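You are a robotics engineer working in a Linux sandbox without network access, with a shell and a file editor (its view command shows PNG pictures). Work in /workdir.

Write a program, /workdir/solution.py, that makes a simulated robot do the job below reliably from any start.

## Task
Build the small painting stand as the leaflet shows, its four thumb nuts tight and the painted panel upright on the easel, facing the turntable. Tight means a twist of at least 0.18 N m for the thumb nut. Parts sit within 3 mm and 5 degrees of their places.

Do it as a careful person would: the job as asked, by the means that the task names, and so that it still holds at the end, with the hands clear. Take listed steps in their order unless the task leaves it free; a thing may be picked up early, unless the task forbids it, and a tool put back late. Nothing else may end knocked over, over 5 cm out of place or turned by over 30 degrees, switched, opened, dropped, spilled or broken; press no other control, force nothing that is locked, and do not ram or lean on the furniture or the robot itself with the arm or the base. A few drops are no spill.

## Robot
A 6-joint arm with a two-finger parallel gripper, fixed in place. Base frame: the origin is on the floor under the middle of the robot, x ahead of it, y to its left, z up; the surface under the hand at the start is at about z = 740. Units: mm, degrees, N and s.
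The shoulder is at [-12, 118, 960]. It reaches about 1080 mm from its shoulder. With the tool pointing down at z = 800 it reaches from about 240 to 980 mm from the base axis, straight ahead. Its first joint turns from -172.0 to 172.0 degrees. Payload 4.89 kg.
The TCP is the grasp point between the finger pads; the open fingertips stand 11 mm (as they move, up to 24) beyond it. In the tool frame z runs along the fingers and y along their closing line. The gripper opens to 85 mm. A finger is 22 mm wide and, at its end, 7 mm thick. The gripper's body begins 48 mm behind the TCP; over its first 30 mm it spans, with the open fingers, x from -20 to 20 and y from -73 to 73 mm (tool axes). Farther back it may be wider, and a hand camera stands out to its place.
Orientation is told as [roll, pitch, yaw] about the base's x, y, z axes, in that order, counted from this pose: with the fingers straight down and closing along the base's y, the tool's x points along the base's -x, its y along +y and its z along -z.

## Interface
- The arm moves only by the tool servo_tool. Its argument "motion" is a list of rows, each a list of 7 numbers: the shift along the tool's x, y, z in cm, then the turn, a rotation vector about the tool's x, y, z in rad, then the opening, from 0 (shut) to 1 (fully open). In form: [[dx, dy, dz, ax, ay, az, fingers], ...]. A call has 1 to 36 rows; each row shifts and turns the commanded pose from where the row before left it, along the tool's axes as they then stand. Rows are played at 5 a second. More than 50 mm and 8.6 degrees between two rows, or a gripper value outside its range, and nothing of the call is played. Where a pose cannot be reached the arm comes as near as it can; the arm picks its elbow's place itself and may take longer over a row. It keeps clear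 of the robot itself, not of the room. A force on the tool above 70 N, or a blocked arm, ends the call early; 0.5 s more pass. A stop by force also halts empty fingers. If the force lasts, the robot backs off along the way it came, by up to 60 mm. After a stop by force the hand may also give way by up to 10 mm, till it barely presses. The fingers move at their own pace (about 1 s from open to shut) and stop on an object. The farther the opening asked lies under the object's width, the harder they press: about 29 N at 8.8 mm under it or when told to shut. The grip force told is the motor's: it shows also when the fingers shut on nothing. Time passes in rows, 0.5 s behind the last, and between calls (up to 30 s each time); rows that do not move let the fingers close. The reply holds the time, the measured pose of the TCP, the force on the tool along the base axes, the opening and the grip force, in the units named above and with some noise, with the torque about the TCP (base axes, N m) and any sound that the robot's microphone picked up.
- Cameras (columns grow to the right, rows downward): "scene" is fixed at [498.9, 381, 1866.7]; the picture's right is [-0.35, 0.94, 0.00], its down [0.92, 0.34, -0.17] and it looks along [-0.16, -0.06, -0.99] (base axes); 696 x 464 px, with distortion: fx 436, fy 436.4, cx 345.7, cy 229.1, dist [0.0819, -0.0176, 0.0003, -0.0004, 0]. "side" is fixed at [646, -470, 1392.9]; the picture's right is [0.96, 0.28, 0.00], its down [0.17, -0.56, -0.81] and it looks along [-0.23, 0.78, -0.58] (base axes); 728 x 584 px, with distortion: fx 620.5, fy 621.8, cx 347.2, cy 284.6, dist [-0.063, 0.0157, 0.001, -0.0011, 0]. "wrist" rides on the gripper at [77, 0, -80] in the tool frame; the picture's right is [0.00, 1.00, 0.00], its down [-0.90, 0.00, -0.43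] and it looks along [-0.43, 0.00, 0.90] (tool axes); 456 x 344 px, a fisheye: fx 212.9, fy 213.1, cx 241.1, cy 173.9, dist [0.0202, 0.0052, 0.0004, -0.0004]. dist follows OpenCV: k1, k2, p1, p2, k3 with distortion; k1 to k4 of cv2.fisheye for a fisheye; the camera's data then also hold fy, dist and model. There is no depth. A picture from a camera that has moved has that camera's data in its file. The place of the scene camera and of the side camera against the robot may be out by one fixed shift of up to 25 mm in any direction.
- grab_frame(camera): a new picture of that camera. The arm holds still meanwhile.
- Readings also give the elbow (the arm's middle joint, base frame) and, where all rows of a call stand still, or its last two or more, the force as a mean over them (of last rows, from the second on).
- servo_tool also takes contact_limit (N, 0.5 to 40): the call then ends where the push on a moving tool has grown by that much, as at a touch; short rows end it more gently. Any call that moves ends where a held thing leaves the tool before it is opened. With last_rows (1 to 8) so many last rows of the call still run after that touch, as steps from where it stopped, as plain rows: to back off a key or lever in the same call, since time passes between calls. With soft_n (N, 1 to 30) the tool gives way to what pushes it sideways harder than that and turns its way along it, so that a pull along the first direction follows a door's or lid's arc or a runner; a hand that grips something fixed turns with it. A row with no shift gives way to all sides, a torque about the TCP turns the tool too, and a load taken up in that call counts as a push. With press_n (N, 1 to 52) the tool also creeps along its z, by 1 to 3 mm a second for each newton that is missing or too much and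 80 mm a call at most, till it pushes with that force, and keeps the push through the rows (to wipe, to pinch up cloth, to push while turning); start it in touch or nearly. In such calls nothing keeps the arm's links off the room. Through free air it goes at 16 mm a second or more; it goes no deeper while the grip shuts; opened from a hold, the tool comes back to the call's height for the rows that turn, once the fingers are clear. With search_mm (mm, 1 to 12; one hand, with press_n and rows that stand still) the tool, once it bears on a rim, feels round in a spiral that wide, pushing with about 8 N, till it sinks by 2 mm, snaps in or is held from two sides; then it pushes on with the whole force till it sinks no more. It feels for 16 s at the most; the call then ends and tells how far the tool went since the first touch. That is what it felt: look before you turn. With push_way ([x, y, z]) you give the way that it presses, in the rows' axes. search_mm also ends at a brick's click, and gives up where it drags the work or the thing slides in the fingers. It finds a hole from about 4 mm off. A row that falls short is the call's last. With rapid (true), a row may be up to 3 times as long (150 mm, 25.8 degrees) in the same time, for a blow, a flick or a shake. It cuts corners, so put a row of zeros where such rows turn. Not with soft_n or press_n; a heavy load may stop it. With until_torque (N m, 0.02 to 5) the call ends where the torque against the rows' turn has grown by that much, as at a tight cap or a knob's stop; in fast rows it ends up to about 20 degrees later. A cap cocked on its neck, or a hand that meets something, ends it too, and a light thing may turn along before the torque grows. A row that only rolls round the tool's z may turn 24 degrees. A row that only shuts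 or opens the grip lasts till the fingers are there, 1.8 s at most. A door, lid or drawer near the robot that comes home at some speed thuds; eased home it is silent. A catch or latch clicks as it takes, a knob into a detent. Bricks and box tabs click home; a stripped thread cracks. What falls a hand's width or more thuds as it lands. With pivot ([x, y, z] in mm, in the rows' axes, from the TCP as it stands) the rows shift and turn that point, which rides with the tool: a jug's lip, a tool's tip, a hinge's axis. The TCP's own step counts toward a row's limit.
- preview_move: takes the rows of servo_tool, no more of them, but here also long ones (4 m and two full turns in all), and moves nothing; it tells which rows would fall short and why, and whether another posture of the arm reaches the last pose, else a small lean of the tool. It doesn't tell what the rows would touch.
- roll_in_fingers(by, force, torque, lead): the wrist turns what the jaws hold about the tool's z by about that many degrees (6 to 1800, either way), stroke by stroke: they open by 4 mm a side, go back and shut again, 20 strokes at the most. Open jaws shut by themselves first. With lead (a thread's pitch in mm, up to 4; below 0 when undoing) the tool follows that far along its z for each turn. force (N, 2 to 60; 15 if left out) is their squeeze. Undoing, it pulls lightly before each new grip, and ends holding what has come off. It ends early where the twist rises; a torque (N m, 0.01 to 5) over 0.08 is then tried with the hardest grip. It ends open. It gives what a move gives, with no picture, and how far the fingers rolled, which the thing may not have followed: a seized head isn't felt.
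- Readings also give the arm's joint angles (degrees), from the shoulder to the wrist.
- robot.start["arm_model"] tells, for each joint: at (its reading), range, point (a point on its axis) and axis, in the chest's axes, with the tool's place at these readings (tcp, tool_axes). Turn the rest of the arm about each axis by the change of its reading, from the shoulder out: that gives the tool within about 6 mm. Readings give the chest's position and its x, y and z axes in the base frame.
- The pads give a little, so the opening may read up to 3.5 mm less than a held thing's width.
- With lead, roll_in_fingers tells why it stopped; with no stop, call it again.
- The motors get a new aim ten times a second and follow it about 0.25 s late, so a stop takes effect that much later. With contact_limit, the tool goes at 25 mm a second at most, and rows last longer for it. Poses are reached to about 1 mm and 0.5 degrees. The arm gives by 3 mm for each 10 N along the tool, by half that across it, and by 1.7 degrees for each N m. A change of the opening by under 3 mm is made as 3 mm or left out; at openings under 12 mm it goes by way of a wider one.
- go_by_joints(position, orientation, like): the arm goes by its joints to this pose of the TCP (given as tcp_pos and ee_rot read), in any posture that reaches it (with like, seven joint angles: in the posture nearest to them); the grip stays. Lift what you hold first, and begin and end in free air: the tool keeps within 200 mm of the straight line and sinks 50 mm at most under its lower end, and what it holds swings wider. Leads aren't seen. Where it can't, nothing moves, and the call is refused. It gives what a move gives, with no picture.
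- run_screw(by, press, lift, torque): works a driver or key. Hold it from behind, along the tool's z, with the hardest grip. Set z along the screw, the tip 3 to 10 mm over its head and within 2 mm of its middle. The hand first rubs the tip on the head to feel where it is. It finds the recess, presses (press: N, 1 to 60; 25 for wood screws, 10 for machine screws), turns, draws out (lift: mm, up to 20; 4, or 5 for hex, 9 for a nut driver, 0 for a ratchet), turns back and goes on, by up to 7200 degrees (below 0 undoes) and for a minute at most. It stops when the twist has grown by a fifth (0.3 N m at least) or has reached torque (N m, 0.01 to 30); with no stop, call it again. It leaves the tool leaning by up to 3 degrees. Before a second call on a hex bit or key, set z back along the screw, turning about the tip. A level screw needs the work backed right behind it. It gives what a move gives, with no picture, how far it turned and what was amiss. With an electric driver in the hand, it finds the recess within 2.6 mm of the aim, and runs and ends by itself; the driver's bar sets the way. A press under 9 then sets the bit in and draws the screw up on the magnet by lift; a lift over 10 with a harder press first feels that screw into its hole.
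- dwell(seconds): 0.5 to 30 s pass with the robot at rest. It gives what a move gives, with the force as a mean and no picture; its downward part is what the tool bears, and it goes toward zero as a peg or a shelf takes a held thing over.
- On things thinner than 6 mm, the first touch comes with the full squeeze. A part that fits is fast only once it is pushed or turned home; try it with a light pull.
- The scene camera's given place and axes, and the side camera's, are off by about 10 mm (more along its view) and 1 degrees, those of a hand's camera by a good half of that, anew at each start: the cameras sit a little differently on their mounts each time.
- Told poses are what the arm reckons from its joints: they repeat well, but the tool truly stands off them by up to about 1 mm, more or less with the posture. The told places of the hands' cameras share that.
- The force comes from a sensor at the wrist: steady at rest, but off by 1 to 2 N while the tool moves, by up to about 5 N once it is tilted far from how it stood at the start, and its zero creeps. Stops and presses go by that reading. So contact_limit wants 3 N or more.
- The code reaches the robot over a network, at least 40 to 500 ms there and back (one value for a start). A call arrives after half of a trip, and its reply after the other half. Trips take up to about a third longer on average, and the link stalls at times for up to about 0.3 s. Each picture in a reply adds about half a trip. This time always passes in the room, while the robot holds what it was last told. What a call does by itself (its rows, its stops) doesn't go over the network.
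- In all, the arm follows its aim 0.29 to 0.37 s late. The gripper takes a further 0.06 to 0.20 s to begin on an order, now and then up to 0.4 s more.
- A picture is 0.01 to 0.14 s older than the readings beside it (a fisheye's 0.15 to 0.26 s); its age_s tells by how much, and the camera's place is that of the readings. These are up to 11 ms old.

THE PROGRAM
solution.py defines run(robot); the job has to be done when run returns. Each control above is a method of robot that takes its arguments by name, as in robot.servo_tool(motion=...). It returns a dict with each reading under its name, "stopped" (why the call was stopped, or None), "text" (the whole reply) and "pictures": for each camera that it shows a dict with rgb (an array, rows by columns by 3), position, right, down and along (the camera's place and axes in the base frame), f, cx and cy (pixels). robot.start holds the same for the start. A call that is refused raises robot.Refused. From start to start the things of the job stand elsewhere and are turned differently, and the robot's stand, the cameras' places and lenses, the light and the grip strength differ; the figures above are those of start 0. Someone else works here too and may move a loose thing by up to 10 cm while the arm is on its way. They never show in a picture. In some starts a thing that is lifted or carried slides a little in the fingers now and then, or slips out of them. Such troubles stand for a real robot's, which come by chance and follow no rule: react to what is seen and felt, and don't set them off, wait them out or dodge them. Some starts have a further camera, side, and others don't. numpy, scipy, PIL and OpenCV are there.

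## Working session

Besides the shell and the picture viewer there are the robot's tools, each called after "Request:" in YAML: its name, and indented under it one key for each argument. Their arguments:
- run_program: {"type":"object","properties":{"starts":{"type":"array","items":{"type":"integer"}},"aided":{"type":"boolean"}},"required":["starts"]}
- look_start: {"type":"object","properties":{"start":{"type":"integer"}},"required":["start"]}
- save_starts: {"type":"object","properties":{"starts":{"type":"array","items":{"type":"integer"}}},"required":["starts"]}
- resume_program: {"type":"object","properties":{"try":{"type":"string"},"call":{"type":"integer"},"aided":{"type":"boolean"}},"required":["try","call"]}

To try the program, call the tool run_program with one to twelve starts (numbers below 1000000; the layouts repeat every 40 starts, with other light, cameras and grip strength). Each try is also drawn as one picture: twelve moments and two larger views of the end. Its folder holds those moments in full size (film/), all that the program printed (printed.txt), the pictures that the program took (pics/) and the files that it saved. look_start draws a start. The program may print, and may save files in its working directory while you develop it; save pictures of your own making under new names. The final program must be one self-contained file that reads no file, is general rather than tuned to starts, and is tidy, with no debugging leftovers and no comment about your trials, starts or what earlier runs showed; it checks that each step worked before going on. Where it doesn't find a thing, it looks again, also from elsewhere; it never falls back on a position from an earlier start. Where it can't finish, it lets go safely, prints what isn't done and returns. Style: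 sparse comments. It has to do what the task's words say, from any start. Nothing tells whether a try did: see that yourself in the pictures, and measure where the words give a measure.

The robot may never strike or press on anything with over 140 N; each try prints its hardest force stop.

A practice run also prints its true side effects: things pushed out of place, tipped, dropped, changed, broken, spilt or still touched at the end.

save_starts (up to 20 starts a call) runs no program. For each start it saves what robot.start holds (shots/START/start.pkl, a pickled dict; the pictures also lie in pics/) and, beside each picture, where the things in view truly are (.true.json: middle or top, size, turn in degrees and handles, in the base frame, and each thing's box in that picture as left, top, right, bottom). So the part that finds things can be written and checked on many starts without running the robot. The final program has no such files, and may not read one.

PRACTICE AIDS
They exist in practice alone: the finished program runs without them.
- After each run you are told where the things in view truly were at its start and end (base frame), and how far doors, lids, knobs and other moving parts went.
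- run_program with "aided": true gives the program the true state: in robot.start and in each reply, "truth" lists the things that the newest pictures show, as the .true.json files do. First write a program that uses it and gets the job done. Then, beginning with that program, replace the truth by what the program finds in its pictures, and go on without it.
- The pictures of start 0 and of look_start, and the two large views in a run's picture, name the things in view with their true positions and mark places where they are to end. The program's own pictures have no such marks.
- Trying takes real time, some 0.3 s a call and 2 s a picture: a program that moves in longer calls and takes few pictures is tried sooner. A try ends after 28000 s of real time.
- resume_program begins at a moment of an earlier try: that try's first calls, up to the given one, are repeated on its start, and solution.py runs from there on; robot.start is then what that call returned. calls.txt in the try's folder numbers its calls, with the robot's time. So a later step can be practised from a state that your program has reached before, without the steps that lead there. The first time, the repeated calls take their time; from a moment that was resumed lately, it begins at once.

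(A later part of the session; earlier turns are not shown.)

Request:
save_starts:
  starts: [141,113,114,115,116,117,118,119,120,123,127,128]

```text
shots/141: start.pkl, pics/000_scene.true.json, pics/000_wrist.true.json, pics/000_side.true.json
shots/113: start.pkl, pics/000_scene.true.json, pics/000_wrist.true.json, pics/000_side.true.json
shots/114: start.pkl, pics/000_scene.true.json, pics/000_wrist.true.json, pics/000_side.true.json
shots/115: start.pkl, pics/000_scene.true.json, pics/000_wrist.true.json, pics/000_side.true.json
shots/116: start.pkl, pics/000_scene.true.json, pics/000_wrist.true.json, pics/000_side.true.json
shots/117: start.pkl, pics/000_scene.true.json, pics/000_wrist.true.json, pics/000_side.true.json
shots/118: start.pkl, pics/000_scene.true.json, pics/000_wrist.true.json, pics/000_side.true.json
shots/119: start.pkl, pics/000_scene.true.json, pics/000_wrist.true.json, pics/000_side.true.json
shots/120: start.pkl, pics/000_scene.true.json, pics/000_wrist.true.json, pics/000_side.true.json
shots/123: start.pkl, pics/000_scene.true.json, pics/000_wrist.true.json, pics/000_side.true.json
shots/127: start.pkl, pics/000_scene.true.json, pics/000_wrist.true.json, pics/000_side.true.json
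shots/128: start.pkl, pics/000_scene.true.json, pics/000_wrist.true.json, pics/000_side.true.json
```

```bash
cd /workdir && ls && cat build.sh final.sh && wc -l src/* && cat tmp/drop.py
```

```text
__pycache__
build.sh
final.sh
go.sh
lg.sh
pics
runs
shots
solution.py
src
start0
tmp
#!/bin/sh
# ./build.sh [extra file]  -> solution.py
cd /workdir
cat src/[a-y]_*.py $1 > solution.py
python3 -m py_compile solution.py
#!/bin/sh
# the program without debugging lines -> $1 (default solution.py)
cd /workdir
cat src/[a-y]_*.py | grep -v '#D$' > ${1:-solution.py}
python3 -m py_compile ${1:-solution.py}
   241 src/a_geom.py
    24 src/a_zdebug.py
    51 src/b_parts.py
    46 src/base0.py
    95 src/c_hand.py
    42 src/cam0.py
   255 src/d_vision.py
    71 src/e_scan.py
    69 src/f_room.py
   163 src/g_arm.py
   309 src/h_survey.py
   279 src/i_grips.py
    14 src/j_steps.py
   326 src/k_work.py
   284 src/m_job.py
  2269 total


import random
class Dropper(Builder):
    def hover(self, place, depth):
        arm, kind = self.arm, self.held.kind
        if kind in self.victims and not self.recovering:
            self.victims.remove(kind)
            play = arm.play
            def dropping(rows, **options):
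                if len(rows) < 6:
                    return play(rows, **options)
                arm.play = play
                k = self.chance.randint(0, min(len(rows) - 5, 19))
                wide = min(1.0, (arm.width + 16) / 85)
                play(rows[:k] + [r[:6] + [wide] for r in rows[k:k + 3]])
                note('DROP', kind, k, len(rows), arm.pose @ self.hold)
                arm.aim, arm.aim_known = arm.pose, False
                arm.set_fingers(0)
                raise Slipped('dropped')
            arm.play = dropping
        return super().hover(place, depth)

    def recover(self, trouble):
        self.recovering = True
        try:
            return super().recover(trouble)
        finally:
            self.recovering = False


def run(robot):
    robot = Spy(robot)
    b = Dropper(robot)
    b.chance, b.recovering = random.Random(int(abs(robot.start['tcp_pos'][0]) * 1000 + robot.start['pictures']['wrist']['rgb'].sum())), False
    b.victims = b.chance.sample(['rib', 'deck'], 1) + ['nut', 'cheek', 'bar', 'cup', 'dish', 'turntable', 'panel']
    b.attempt(b.survey)
    for n, step in enumerate(STEPS):
        if n in (5, 6, 7):
            continue
        save(b, step.kind)
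        try:
            b.attempt(b.fit_part, step)
        except Trouble as trouble:
            print('FAILED', step.kind, trouble)
            if n < 4:
                break
    with contextlib.suppress(Trouble):
        b.park()
```

```bash
cd /workdir && cat src/m_job.py
```

```text
# ---------------------------------------------------------------- the job

PITCH, NUT_GRIP, NUT_OPENING = 1.0, 28.4, 36
SNUG, JAMMED, TIGHT = 0.07, 0.15, (0.26, 0.22, 0.195)
PLANAR = np.array([1, 1, 0, 0, 0, 1])


class Builder(Worker):
    tight = False

    def seat(self, step):
        return self.room.all(step.support)[0].pose @ step.seat

    def built(self):
        return [thing for thing in self.room.things if thing.seat or thing.kind == 'base']

    def shift_stand(self, change):
        for thing in self.built():
            thing.pose = rigid(change @ thing.pose)

    def follow_stand(self, views, wide=False):
        """Refits the stand's top plate and moves all that is built along with it; false if it is not there."""
        room, built = self.room, self.built()
        plate = next((deck for deck in room.all('deck') if deck.seat), room.all('base')[0])
        around = room.solids(self.held, *built)
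        if self.held:
            around += [(self.held.shape, view.tool @ self.hold) for view in views]
        guesses = [plate.pose]
        if wide:
            chart = Chart(views, plate.middle, 300, 3.0)
            guesses += [T if T[:3, 0] @ plate.pose[:3, 0] > 0 else T @ HALF_TURN
                        for _, T in chart.peaks(plate.kind, UPRIGHT, plate.pose[2, 3] - 8, 2)]

        def fitted(T):
            on_it = [(shape, T @ inv(plate.pose) @ U) for shape, U in room.solids(plate, *set(room.things) - set(built))]
            return Fit(plate.kind, T, views, (2 + 6 * wide, 2 + 6 * wide, 0.5, 0.02, 0.02, 1 + 4 * wide),
                       (9, 7, 5, 3, 2, 1.5) if wide else (2.5, 1.5, 1.5), around + on_it)

        fit = max(map(fitted, guesses), key=lambda fit: fit.edge)
        note('stand', plate.kind, fit)  #D
        if fit.count < 60:
            return not wide
        change = to_twist(inv(plate.pose) @ fit.pose) * PLANAR
        shift = np.linalg.norm(change[:2])
        if fit.edge < 0.45 + 0.1 * wide or shift > 1.5 and not wide:
            return False
        self.shift_stand(plate.pose @ from_twist(change * (1 if wide or shift > 0.8 else TRUST)) @ inv(plate.pose))
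        return True

    def find_stand(self):
        base, views = self.room.all('base')[0], []
        for _ in range(3):
            views.append(self.look_at('base', shifted(base.pose, 30 * Z), views, base, *self.room.all('deck')))
            if len(views) > 1 and self.follow_stand(views, wide=True):
                return
        raise Trouble('the stand is not to be seen')

    def insert(self, step, plan):
        on_stand = inv(self.seat(step)) @ plan.place
        for just_found, search in enumerate((3, 4, 4, 6)):
            if just_found:
                self.find_stand()
            if self.follow_stand([self.hover(self.seat(step) @ on_stand, step.depth)]) or just_found:
                if self.lower(self.seat(step) @ on_stand, step.depth, search):
                    return self.release(plan.place_opening)
                self.arm.move(shifted(self.arm.aim, (step.depth + SLIDE) * upward(plan.place)), step=10, rest=2)
        raise Trouble('it does not go in')

    def sits(self, thing, step, views):
        """Whether the views show the part in its place; it is entered there if they do."""
        T, faint = self.seat(step), step.kind in FAINT
        fit = Fit(step.kind, T, views, (3, 3, 1, 1, 1, 0.01 if thing.shape.round else 1),
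                  (3, 2, 1.5) if faint else (5, 3, 2, 1.5), self.room.solids(thing))
        note('check', step.kind, fit, inv(T) @ thing.pose)  #D
        aside, height, tilt = np.linalg.norm(fit.change[:2]), abs(fit.change[2]), np.linalg.norm(fit.change[3:5])
        if fit.count < 25:
            return thing.seat is step and len(views) > 2
        if (fit.edge < (0.45 if faint else 0.6) or aside > (7 if step.kind == 'deck' else 2.8)
                or height > 2.8 + faint or tilt > 3):
            return False
        error = to_twist(inv(T) @ fit.pose) * PLANAR * (step.kind in ('deck', 'ring'))
        thing.pose, thing.seat = T @ from_twist(np.clip(error, -0.6, 0.6)), step
        if step.kind == 'deck':
            self.shift_stand(T @ from_twist(error) @ inv(thing.pose))
        return True

    def confirm(self, thing, step):
        """Looks whether the part sits in its place, from further sides if need be."""
        views = [self.arm.look()]
        if step.kind != 'deck' and not self.follow_stand(views):
            self.find_stand()
        while not self.sits(thing, step, views):
            if len(views) == 3:
                raise Trouble('it does not sit in its place')
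            views.append(self.look_at(step.kind, self.seat(step), views, thing))

    def set_aside(self, thing, planner, plan):
        """Sets a part down elsewhere, or drags it if there is no plan for that."""
        if plan:
            self.pick(thing, plan)
            self.set_down(plan.place, plan.seat.depth, plan.place_opening)
        else:
            self.drag(thing, planner)
        if not self.inspect(thing):
            raise Trouble(f'the {thing.kind} is not where it was put')

    def clear_way(self, step):
        """Sets aside the loose parts that would be hit or covered in this step."""
        place = Obstacles([(SHAPES[step.kind], self.seat(step))])

        def in_the_way(thing):
            P = apply(thing.pose, thing.shape.P)
            return not thing.seat and min(place.gap(P + rise * Z, 9) for rise in range(0, 50, 8)) < 8

        for thing in self.room.all(*STOCK.keys() - {step.kind}):
            if in_the_way(thing) and self.inspect(thing):
                planner = functools.partial(plan_aside, self.arm, self.room, thing)
                for _ in range(3):
                    if in_the_way(thing):
                        note('aside', thing.kind)  #D
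                        self.set_aside(thing, planner, planner())

    def fit_part(self, step):
        self.clear_way(step)
        thing = self.find(step.kind)
        thing.tries += 1
        if any(max(apart(T, self.seat(step))) < 3 + 5 * thing.shape.round for T in twins(step.kind, thing.pose)):
            try:
                return self.confirm(thing, step)
            except Trouble:
                pass
        for _ in range(5):
            seat = Seat(self.seat(step), step.depth)
            planner = functools.partial(plan_move, self.arm, self.room, thing, seat)
            plan = planner()
            if plan and plan.seat is seat:
                self.pick(thing, plan)
                self.insert(step, plan)
                return self.confirm(thing, step)
            self.set_aside(thing, planner, plan)
        raise Trouble('no grip suits it')

    def reach_nut(self, nut):
        """Puts the open fingers round a nut on its stud; returns the angle that they are free to turn."""
        arm, skin = self.arm, hand_skin(NUT_OPENING)
        T = tool_pose(apply(nut.pose, (0, 0, NUT_GRIP)), heading(nut.pose[:3, 3]))
        last_joint = arm.linkage.solve(T)[0][5]
        around = Obstacles(self.room.solids(*self.room.all('base', 'deck', 'ring', 'nut', 'rib')))
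        poses = [T @ pose(R=turn(Z, q - last_joint)) for q in range(-160, 161, 5)]
        gaps = [arm.clearance(U, skin, around) for U in poses]
        strokes = [(least, [k for k, _ in run]) for least in (3, 5, 8, 14)
                   for clear, run in itertools.groupby(enumerate(gaps), lambda gap: gap[1] > least) if clear]
        _, stroke = max(strokes, key=lambda s: np.sqrt(s[0]) * (len(s[1]) - 1), default=(0, []))
        if len(stroke) < 4:
            raise Trouble('there is no room to turn it')
        self.travel(backed(poses[stroke[0]], 35), NUT_OPENING)
        if arm.move(poses[stroke[0]], contact_limit=8, rest=1):
            raise Trouble('the fingers met something')
        return 5 * (len(stroke) - 1)

    def gap_under(self, nut):
        return nut.pose[2, 3] - self.seat(nut.seat)[2, 3] + THREAD

    def turn_nut(self, nut, degrees, torque, step):
        """Turns a nut stroke by stroke; returns how far it went and whether it took the torque."""
        arm, stroke = self.arm, min(self.reach_nut(nut), 35 * step)
        start, top, total, firm = arm.aim, nut.pose[2, 3], 0, False
        while total < degrees - 10 and not firm:
            if total:
                arm.play(arm.rolling(-stroke))
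                arm.move(shifted(start, (nut.pose[2, 3] - top) * Z), rest=1)
            arm.set_fingers(0)
            if abs(arm.width - 25) > 3:
                raise Trouble('the fingers missed a nut')
            before = arm.reply['joint angles'][6]
            rows = arm.rolling(min(stroke, degrees - total), step) + [arm.row()]
            firm = 'torque' in (arm.play(rows, until_torque=torque) or '')
            turned = arm.reply['joint angles'][6] - before
            note('turn', turned, arm.force, arm.torque * 10, arm.width) if firm or step < 20 else 0  #D
            if not firm and turned < min(stroke, degrees - total) - 10:
                raise Trouble('the hand could not turn')
            total += turned
            nut.pose = shifted(nut.pose, -Z * min(PITCH * turned / 360, self.gap_under(nut) + 0.5))
            arm.set_fingers(NUT_OPENING)
        arm.aim, arm.aim_known = arm.pose, False
        arm.move(backed(arm.aim, 35), rest=1)
        note('turned', torque, total, firm, self.gap_under(nut))  #D
        return total, firm

    def run_down(self, nut):
        degrees = (self.gap_under(nut) - 0.4) / PITCH * 360
        if degrees > 20 and self.turn_nut(nut, degrees, JAMMED, 23)[1] and self.gap_under(nut) > 1.5:
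            raise Trouble('a nut jams on its thread')

    def make_snug(self, nut):
        if not self.turn_nut(nut, 720, SNUG, 8)[1]:
            raise Trouble('a nut does not come down')

    def draw_up(self, nut):
        """Turns a snug nut until it takes the torque, or a smaller one where the fingers slip; returns the turn."""
        total = 0
        for torque in TIGHT:
            turned, firm = self.turn_nut(nut, 150, torque, 2)
            total += turned
            if firm:
                return total
        raise Trouble('a nut does not take the torque')

    def tighten(self):
        """Runs all four nuts down and then draws them up crosswise: one alone would lever the deck up."""
        nuts = [nut for k in (4, 7, 5, 6) for nut in self.room.all('nut') if nut.seat is STEPS[k]]
        for job in (self.run_down, self.make_snug):
            for nut in nuts:
                self.attempt(job, nut)
        for done in range(1, 6):
            turned = max([self.attempt(self.draw_up, nut) for nut in nuts])
            if done > 1 and turned < (8 if done == 2 else 35):
                break
        self.tight = True

    def survey_stand(self):
        deck, views = self.room.all('deck')[0], []
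        for _ in range(3):
            views.append(self.look_at('deck', deck.pose, views, *self.built(), distance=280))
        if not self.follow_stand(views):
            self.find_stand()
        return views

    def review(self):
        """Looks once more at the parts that aren't bolted down, and puts back what has left its place."""
        views = self.attempt(self.survey_stand)
        for step in STEPS[BOLTED:]:
            thing = next(thing for thing in self.room.things if thing.seat is step)
            try:
                if not self.sits(thing, step, views):
                    self.confirm(thing, step)
            except Trouble:
                thing.seat = None
                self.attempt(self.fit_part, step)

    def attempt(self, job, *arguments):
        for tries_left in reversed(range(5)):
            try:
                return job(*arguments)
            except Trouble as trouble:
                note('TROUBLE', repr(trouble))  #D
                with contextlib.suppress(Trouble):
                    self.recover(trouble)
                if isinstance(trouble, Lost) or not tries_left:
                    raise

    def build(self):
        self.attempt(self.survey)
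        for step in STEPS:
            if step is STEPS[BOLTED]:
                save(self, 'tighten')  #D
                self.tighten()
            save(self, step.kind)  #D
            self.attempt(self.fit_part, step)
        save(self, 'review')  #D
        self.review()
        save(self, 'end')  #D

    def undone(self):
        missing = collections.Counter(step.kind for step in STEPS
                                      if not any(thing.seat is step for thing in self.room.things))
        return [f'fitting {count} x {kind}' for kind, count in missing.items()] + ['tightening the nuts'] * (not self.tight)

    def park(self):
        self.travel(from_polar((560, heading(self.arm.pose[:3, 3]), self.room.table + 340, 0, 0, 0)), FULL_OPEN)


def run(robot):
    robot = Spy(robot)  #D
    builder = Builder(robot)
    try:
        builder.build()
        print('The painting stand is built.')
    except Trouble as trouble:
        print(f'Stopped, as {trouble}. Not done: {", ".join(builder.undone() or ["the last check"])}.')
    with contextlib.suppress(Trouble):
        builder.park()
```

```bash
cd /workdir && cat src/k_work.py src/j_steps.py src/a_zdebug.py
```

```text
# ---------------------------------------------------------------- looking, picking and placing

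TABLE, TALLEST = 740, 190
SURE, TRUST = 0.6, 0.5
SLIDE = 19  # how far a part may have slid in the fingers unseen
EDGE_ON = ('rib', 'cheek', 'panel')  # held so that the camera sees little but their edge
SWEEPS = ((640, 300, 90), (560, 280, 0), (720, 280, -90))


def cheek_slide(view, T):
    """How far a held cheek has slid down, told by its dark top notch between the fingers."""
    near_edge = 21 if apply(inv(T), view.camera[:3, 3])[1] > 10 else -1
    marks = [(0, near_edge, z) for z in range(110, 119)] + [(0, y, 120) for y in range(6, 15)]
    slides = np.arange(-6, SLIDE + 3, 0.5)
    light = np.log(sample(view.light, view.project(apply(T, marks) - slides[:, None, None] * Z)).sum(-1) + 0.01)
    contrast = light[:, :9].mean(1) - light[:, 9:].mean(1)
    slide = slides[contrast.argmax()]
    return slide if contrast.max() > 1.5 and abs(slide) > 3 else 0


class Worker:
    def __init__(self, robot):
        self.arm = Arm(robot)
        self.room = Room(TABLE)
        self.held = self.hold = self.held_width = self.origin = None
        self.sweeps = itertools.cycle(SWEEPS)

    def points(self, opening=None):
        if self.held:
            return np.vstack([hand_skin(self.arm.width), apply(self.hold, self.held.shape.P)])
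        return hand_skin(opening or self.arm.width)

    def obstacles(self):
        return Obstacles(self.room.solids(self.held), self.room.table)

    def travel(self, goal, opening=None, obstacles=None):
        """Goes to the goal by a clear way; empty fingers arrive with the given opening."""
        arm, opening = self.arm, None if self.held else opening
        arm.renew_aim()
        if opening and opening < arm.width - 2:
            arm.set_fingers(opening)
        wary = obstacles or Obstacles(self.room.solids(self.held) + self.room.sway(self.held), self.room.table)
        path = (arm.route(arm.aim, goal, self.points(), wary)
                or arm.route(arm.aim, goal, self.points(), obstacles or self.obstacles()))
        if not path:
            raise Trouble('there is no clear way')
        if arm.move(*path, step=48, rest=2):
            raise Trouble('the hand met something on its way')
        if opening and opening > arm.width + 2:
            arm.set_fingers(opening)
        if self.held and arm.width < self.held_width - min(3.0, 0.7 * self.held_width):
            raise Slipped('it slipped out of the fingers')

    def sweep(self, azimuth, radius, height, roll):
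        """Pictures of the whole work area, from above all that stands there."""
        views = []
        for offset in sorted(np.linspace(-41, 49, 8), reverse=heading(self.arm.aim[:3, 3]) >= azimuth - 10):
            self.travel(from_polar((radius, azimuth + offset, self.room.table + height, 0, 0, roll)), FULL_OPEN)
            views.append(self.arm.look())
        return views

    def survey(self):
        arm, room = self.arm, self.room
        room.things.clear()
        azimuth, above = heading(arm.pose[:3, 3]), Obstacles([], room.table + TALLEST)
        for offset in (0, -30, 30, -60, 60, None):
            view = arm.look()
            peaks = Chart([view], view.tool[:3, 3], 600, 4.0).peaks('base', UPRIGHT, room.table + 3, 3)
            fits = [Fit('base', T, [view], (15, 15, 15, 1.5, 1.5, 5), (8, 5, 3, 2)) for _, T in peaks]
            fits = [fit for fit in fits if fit.edge * min(1, fit.count / 280) > 0.8]
            if fits:
                break
            if offset is None:
                raise Trouble('the base plate is not to be seen')
            self.travel(from_polar((640, azimuth + offset, room.table + 420, 0, 8, 0)), obstacles=above)
        base = best(fits).pose
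        azimuth = heading(base[:3, 3])
        views = self.sweep(azimuth, *next(self.sweeps))
        for yaw, slant in ((70, 55), (20, 5), (-50, 50), (-110, 10), (-170, 35)):
            T = arm.viewpoint(base[:3, 3], azimuth + yaw, slant, (350 - slant) / np.cos(np.radians(slant)))
            if arm.route(arm.aim, T, self.points(), above):
                self.travel(T, obstacles=above)
                views.append(arm.look())
        take_stock(room, views, base)
        base, close = room.all('base')[0], []
        for _ in range(3):
            close.append(self.look_at('base', base.pose, close, base, distance=160))
        bodies = [(thing.kind, thing.pose) for thing in room.all('base', 'deck')]
        note('fix', arm.mount.fix, base.pose)  #D
        base.pose = levelled(calibrate(arm.mount, bodies, views + close)[0][0])
        note('fix', arm.mount.fix, base.pose)  #D

    def look_at(self, kind, T, earlier, *without, distance=None):
        """A close picture of the part at T, from another side than the earlier ones."""
        arm, shape, obstacles = self.arm, SHAPES[kind], self.obstacles()
        target, P, options = apply(T, shape.middle), apply(T, shape.P[::len(shape.P) // 24]), []
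        for yaw, slant, far in itertools.product(range(0, 360, 30), (14, 28, 42), (1, 1.3, 1.7, 2.2)):
            U = arm.viewpoint(target, yaw, slant, far * (distance or 150 + shape.radius))
            eye = (U @ CAMERA)[:3, 3]
            parallax = min([angle(eye - target, view.camera[:3, 3] - target) for view in earlier], default=50)
            options.append((apart(arm.aim, U)[1] / 100 + 2 * far + 4 * ramp(parallax, 50, 10), U, eye))
        options.sort(key=lambda option: option[0])
        hand = np.vstack([self.points(FULL_OPEN), hand_skin(20)])
        for allowed in (0.15, 0.5, 1):
            for _, U, eye in options:
                if arm.clearance(U, hand, obstacles) < 22:
                    continue
                hidden = np.any([other.hides(apply(inv(V), P), apply(inv(V), eye))
                                 for other, V in self.room.solids(self.held, *without)], axis=0)
                if hidden.mean() <= allowed and arm.route(arm.aim, U, self.points(), obstacles):
                    self.travel(U, FULL_OPEN)
                    return arm.look()
        raise Trouble('it cannot be seen from anywhere')

    def inspect(self, thing):
        """Looks for the loose part where it is thought to be and round there; true if it is found."""
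        views = [self.look_at(thing.kind, thing.pose, [], thing)]
        for _ in range(4):
            views.append(self.look_at(thing.kind, thing.pose, views, thing))
            fit, before = identify(self.room, thing, views), thing.middle
            note('inspect', thing.kind, fit)  #D
            if not fit or fit.score < 0.3:
                break
            thing.pose = painted_first(fit.pose, views, thing.pose) if thing.kind == 'panel' else fit.pose
            moved = np.linalg.norm(thing.middle - before)
            if moved > 30:
                views = [self.look_at(thing.kind, thing.pose, [], thing)]
            elif fit.score > SURE or len(views) > 2 and moved < 1.5 and fit.edge > 0.7 and fit.score > 0.42:
                return True
        return False

    def search(self, kind):
        """Looks over the whole table again and enters the likely places of a part, one by one."""
        room = self.room
        middle = room.all('base')[0].middle
        for sweep in SWEEPS:
            chart = Chart(self.sweep(heading(middle), *sweep), unit(middle * (1, 1, 0)) * 580, 620, 2.5)
            racked = [max(leaning(room, kind, room.all('rack')[0].pose @ T, chart.views), key=lambda fit: fit.edge)
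                      for other, T in RACK_PLACES if other == kind]
            fits = on_deck(room, chart.views) if kind == 'cheek' else []
            fits += find_loose(room, chart, kind, 5 + len(room.all(kind)))
            tried = []
            for fit in [fit for fit in racked if fit.edge > 0.6] + [fit for fit in fits if fit.score > 0.35]:
                p = apply(fit.pose, SHAPES[kind].middle)
                if len(tried) < 4 and all(np.linalg.norm(p - q) > 35 for q in tried) and not intrudes(room, fit):
                    tried.append(p)
                    note('candidate', kind, fit)  #D
                    yield room.add(kind, fit.pose)

    def find(self, kind):
        """A loose part of the kind, seen from close by; the one with the most room above it comes first."""
        def awkward(thing):
            return thing.tries, -Obstacles(self.room.solids(thing)).gap(thing.middle[None] + (0, 0, 90), 90)

        known = sorted((thing for thing in self.room.all(kind) if not thing.seat), key=awkward)
        for thing in itertools.chain(known, self.search(kind)):
            if np.hypot(*thing.middle[:2]) < 1080 and self.inspect(thing):
                return thing
            self.room.things.remove(thing)
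        raise Lost('it is not to be found')

    def pick(self, thing, plan):
        arm, grip, T = self.arm, plan.grip, plan.pick @ plan.grip.pose
        hook = plan.source.flat is not None
        lying = plan.source.flat if hook else plan.pick
        thing.failed_grips.append(T)
        self.travel(backed(hooked(T, plan.source)), plan.pick_opening)
        fit = Fit(thing.kind, lying, [arm.look()], (1, 1, 0.3, 0.1, 0.1, 0.01 if thing.shape.round else 0.5),
                  others=self.room.solids(thing))
        note('pick', fit, plan.cost, grip.pose, T, hook, plan.place)  #D
        if fit.count > 20 and fit.score < 0.45 and (thing.kind not in FAINT or fit.edge < 0.4):
            raise Trouble('it is no longer where it was')
        start, T = between(lying, fit.pose, TRUST) @ inv(lying) @ [hooked(T, plan.source), T]
        if (arm.move(backed(start, 30), contact_limit=10) or arm.move(backed(start, 6), contact_limit=8)
                or arm.move(start, step=2, contact_limit=8, rest=1)):
            note('touch', to_twist(inv(start) @ arm.pose), arm.force)  #D
            if apart(arm.pose, start)[0] > 3:
                arm.move(backed(start), rest=2)
                raise Trouble('the fingers met something')
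        arm.set_fingers(0)
        note('pinch', arm.width, arm.squeeze, arm.force, arm.torque) if hook else 0  #D
        if hook:
            arm.move(T, step=8, rest=2)
        arm.play([arm.row()] * 2)
        note('grip', arm.width, arm.squeeze, arm.force, to_twist(inv(T) @ arm.pose))  #D
        if not -3.8 < arm.width - grip.width < 1.5:
            arm.set_fingers(max(plan.pick_opening, arm.width + 6))
            arm.move(backed(T), rest=2)
            raise Trouble('the grip missed it')
        thing.failed_grips.pop()
        error = to_twist(inv(arm.pose) @ T) * (1, 0, 1, 0, 1, 0)
        self.held, self.hold, self.held_width = thing, from_twist(error) @ inv(grip.pose), arm.width
        sunk = self.room.floor(thing.middle, thing) - apply(fit.pose, thing.shape.P)[:, 2].min()
        self.origin = (plan.pick if hook else fit.pose), sunk * (sunk > 3), plan.pick_opening
        arm.move(shifted(T, 15 * upward(plan.pick)), step=8)
        arm.move(shifted(T, 35 * upward(plan.pick)))

    def drag(self, thing, planner):
        """Slides a part that cannot be gripped where it is to where it can."""
        arm, found = self.arm, plan_drag(self.arm, self.room, thing, planner)
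        if not found:
            raise Trouble(f'there is no room to grip the {thing.kind}')
        T, shift = found
        note('drag', T, shift)  #D
        arm.set_fingers(0)
        self.travel(shifted(T, 40 * Z))
        arm.move(shifted(T, 10 * Z), contact_limit=5) or arm.move(shifted(T, -25 * Z), step=1.5, contact_limit=4)
        note('touch', arm.pose, arm.force)  #D
        start, down = arm.pose, [float(v) for v in -arm.pose[2, :3]]
        arm.play([arm.row()] * 3, press_n=6, push_way=down)
        count = int(np.linalg.norm(shift) / 6)
        rows = [arm.row(np.r_[shift @ arm.pose[:3, :3] / count, 0, 0, 0])] * count + [arm.row()]
        arm.play(rows, press_n=6, push_way=down, contact_limit=20)
        thing.pose = shifted(thing.pose, (arm.pose - start)[:3, 3] * (1, 1, 0))
        note('dragged', arm.pose, arm.force, said(arm.reply))  #D
        arm.move(shifted(arm.aim, 40 * Z), rest=2)

    def measure_hold(self, view):
        """Finds how the part really sits in the fingers; it may have slid there."""
        kind, pads, T = self.held.kind, view.tool @ pose((0, 0, 16)), view.tool @ self.hold
        if kind == 'cheek' and T[2, 2] > 0.9 and view.tool[2, 2] < -0.9:
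            self.hold = inv(view.tool) @ shifted(T, -cheek_slide(view, T) * Z)
            note('slide', cheek_slide(view, T))  #D
        if kind in EDGE_ON:
            return

        def fitted(slide, sigma, reaches):
            return Fit(kind, shifted(T, -slide * Z), [view], sigma, reaches, about=pads)

        fit = fitted(0, (1, 0.7, 0.03, 0.1, 0.2, 0.3), (6, 4, 3, 2, 1.5))
        slid = max((fitted(slide, (1.5, 0.7, 1.5, 0.3, 0.3 if self.held.shape.round else 2, 0.4), (5, 3, 2, 1.5))
                    for slide in (0, 4, 8)), key=lambda fit: fit.edge)
        note('hold', fit, slid, to_twist(inv(T) @ slid.pose))  #D
        if slid.edge > fit.edge + 0.15 or slid.edge > max(0.7, fit.edge) and max(apart(fit.pose, slid.pose)) > 2.5:
            self.hold = inv(view.tool) @ slid.pose
        elif fit.edge > 0.5:
            self.hold = between(self.hold, inv(view.tool) @ fit.pose, 1 if max(abs(fit.change)) > 1.5 else TRUST)

    def in_slot(self, up):
        """Whether the held plate, let down as far as it goes, meets a wall on both sides."""
        arm = self.arm
        start = shifted(arm.pose, 0.6 * up)
        walls = 0
        for side in (1, -1):
            arm.move(start, rest=1)
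            walls += bool(arm.move(start @ pose((0, 2.5 * side, 0)), step=0.6, contact_limit=3.5, rest=1))
            note('probe', walls, to_twist(inv(start) @ arm.pose), arm.force)  #D
        arm.move(start, rest=1)
        return walls == 2

    def lower(self, place, depth, search):
        """Lets the held part down into its place, feeling for the opening where it meets a rim; true if it is in."""
        arm, up = self.arm, upward(place)
        T = place @ inv(self.hold)

        def short():
            return (arm.pose[:3, 3] - T[:3, 3]) @ up

        def push(rows, newtons, **options):
            way = [float(v) for v in -up @ arm.pose[:3, :3]]
            arm.play([arm.row()] * rows, press_n=newtons, push_way=way, **options)
            note('push', options, said(arm.reply), short(), to_twist(inv(place) @ arm.pose @ self.hold), arm.force)  #D

        stopped = arm.move(shifted(T, (depth + 4) * up), contact_limit=8, rest=2)
        note('entry', bool(stopped), short(), to_twist(inv(place) @ arm.pose @ self.hold), arm.force)  #D
        if stopped and short() > depth + SLIDE - 3:
            return False
        if not stopped:
            stopped = arm.move(shifted(T, -8 * up), step=1.5, contact_limit=6)
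        note('down', bool(stopped), short(), to_twist(inv(place) @ arm.pose @ self.hold), arm.force, arm.torque)  #D
        if not depth or short() < 1.8:
            return True
        inside = max(2, depth - 3)
        push(6, 12 if short() < inside else 8)
        if short() < inside or self.held.kind in ('rib', 'panel') and short() < SLIDE and self.in_slot(up):
            return True
        for _ in range(2):
            before = short()
            push(10, 12, search_mm=search)
            if short() < max(inside, before - depth + 1.5):
                return True
        return False

    def release(self, opening):
        arm, thing = self.arm, self.held
        thing.pose, self.held = arm.pose @ self.hold, None
        arm.set_fingers(opening)
        arm.move(backed(arm.aim), rest=2)

    def hover(self, place, depth):
        """Carries the held part to just above its place and takes a picture there."""
        self.travel(shifted(place, (depth + SLIDE) * upward(place)) @ inv(self.hold))
        view = self.arm.look()
        self.measure_hold(view)
        return view

    def set_down(self, place, depth, opening):
        self.hover(place, depth)
        if not self.lower(place, depth, 3):
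            self.arm.move(shifted(self.arm.aim, (depth + SLIDE) * upward(place)), rest=2)
            raise Trouble('it cannot be set down')
        self.release(opening)

    def recover(self, trouble):
        """Leaves the hand empty and in free air."""
        arm = self.arm
        if self.held and not isinstance(trouble, Slipped):
            try:
                return self.set_down(*self.origin)
            except Slipped:
                pass
            except Trouble:
                drop = apply(arm.aim, self.points())[:, 2].min() - self.room.table
                with contextlib.suppress(Trouble):
                    arm.move(shifted(arm.aim, -drop * Z), contact_limit=5)
        thing, self.held = self.held, None
        if thing:
            thing.pose, thing.tries = arm.pose @ self.hold, thing.tries - 1
            thing.pose = resting(thing.kind, thing.pose[:3, :3], *thing.middle[:2], self.room.floor(thing.middle, thing))
        if arm.opening < arm.width + 2:
            arm.set_fingers(arm.width + 12)
        arm.move(shifted(arm.aim, 50 * Z), contact_limit=15, rest=2)
        if thing:
            self.inspect(thing)


# ---------------------------------------------------------------- the leaflet's steps

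Step = collections.namedtuple('Step', 'kind support seat depth')
STEPS = ([Step('rib', 'base', pose((x, 0, 0)), 5) for x in (70, -70)]
         + [Step('deck', 'base', pose((0, 0, DECK_TOP)), 27), Step('ring', 'base', pose((70, 0, RING_TOP)), 19)]
         + [Step('nut', 'base', pose((x, y, z + THREAD)), STUD - THREAD) for x, y, z in NUT_SEATS]
         + [Step('cheek', 'deck', pose((x, CHEEK_Y, 0)), 12) for x in (48, -48)]
         + [Step('bar', 'deck', pose((0, CHEEK_Y + y, z)), 20) for y, z in ((28.9, 28), (10.5, 100))]
         + [Step('cup', 'ring', pose((46, -40, -26)), 26), Step('dish', 'ring', pose((40, 40, -6)), 6),
            Step('turntable', 'deck', pose((0, -58, -8)), 8),
            Step('panel', 'deck', pose((0, 35.6, 10.4), turn(X, -EASEL_LEAN)), 18)])
BOLTED = 8  # the nuts are tightened after so many steps
import time  #D
np.set_printoptions(suppress=True, precision=1, linewidth=200)  #D
CLOCK = [0.0, 0]  #D
def P6(T): return np.r_[T[:3, 3], Rotation.from_matrix(T[:3, :3]).as_euler('xyz', degrees=True)].round(1)  #D
def show(v):  #D
    if hasattr(v, 'matches'): return f'<{P6(v.pose)} d{v.change.round(1)} e{v.edge:.2f} c{v.colour:.2f} s{v.score:.2f} n{v.count}>'  #D
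    if isinstance(v, np.ndarray) and v.shape == (4, 4): return str(P6(v))  #D
    return f'{v:.2f}' if isinstance(v, float) else ' '.join(str(v).split())  #D
def note(*a):  #D
    with open('log.txt', 'a') as f: f.write(f'{CLOCK[1]:3d} {CLOCK[0]:5.0f} ' + ' '.join(' '.join(show(v).split()) for v in a) + '\n')  #D
def said(r): return ' '.join(l for l in r['text'].split('\n') if not l.startswith(('time','tcp_','ee_','wrist_','gripper_','finger_','joint','elbow','chest','mean f')))[:330]  #D
import pickle  #D
CK = [0]  #D
def save(b, what):  #D
    m = b.arm.mount; note('STEP', CK[0], what, 'cpu', time.process_time())  #D
    pickle.dump(dict(things=[(t.kind, t.pose, [k for k, s in enumerate(STEPS) if s is t.seat]) for t in b.room.things], table=b.room.table, spots=b.room.spots, top=b.room.top, mount=(m.offsets, m.fix, m.doubt, m.gain), aim=b.arm.aim, opening=b.arm.opening, call=CLOCK[1]), open(f'ck{CK[0]}.pkl', 'wb')); CK[0] += 1  #D
class Spy:  #D
    def __init__(s, r): s.r = r; s.start = r.start; s.Refused = r.Refused  #D
    def __getattr__(s, n):  #D
        def f(**k):  #D
            o = getattr(s.r, n)(**k); CLOCK[1] += 1; CLOCK[0] = o.get('time', CLOCK[0])  #D
            if 'sound' in o.get('text', '') or 'heard' in o.get('text', ''): note('SOUND', said(o))  #D
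            return o  #D
        return f  #D
```

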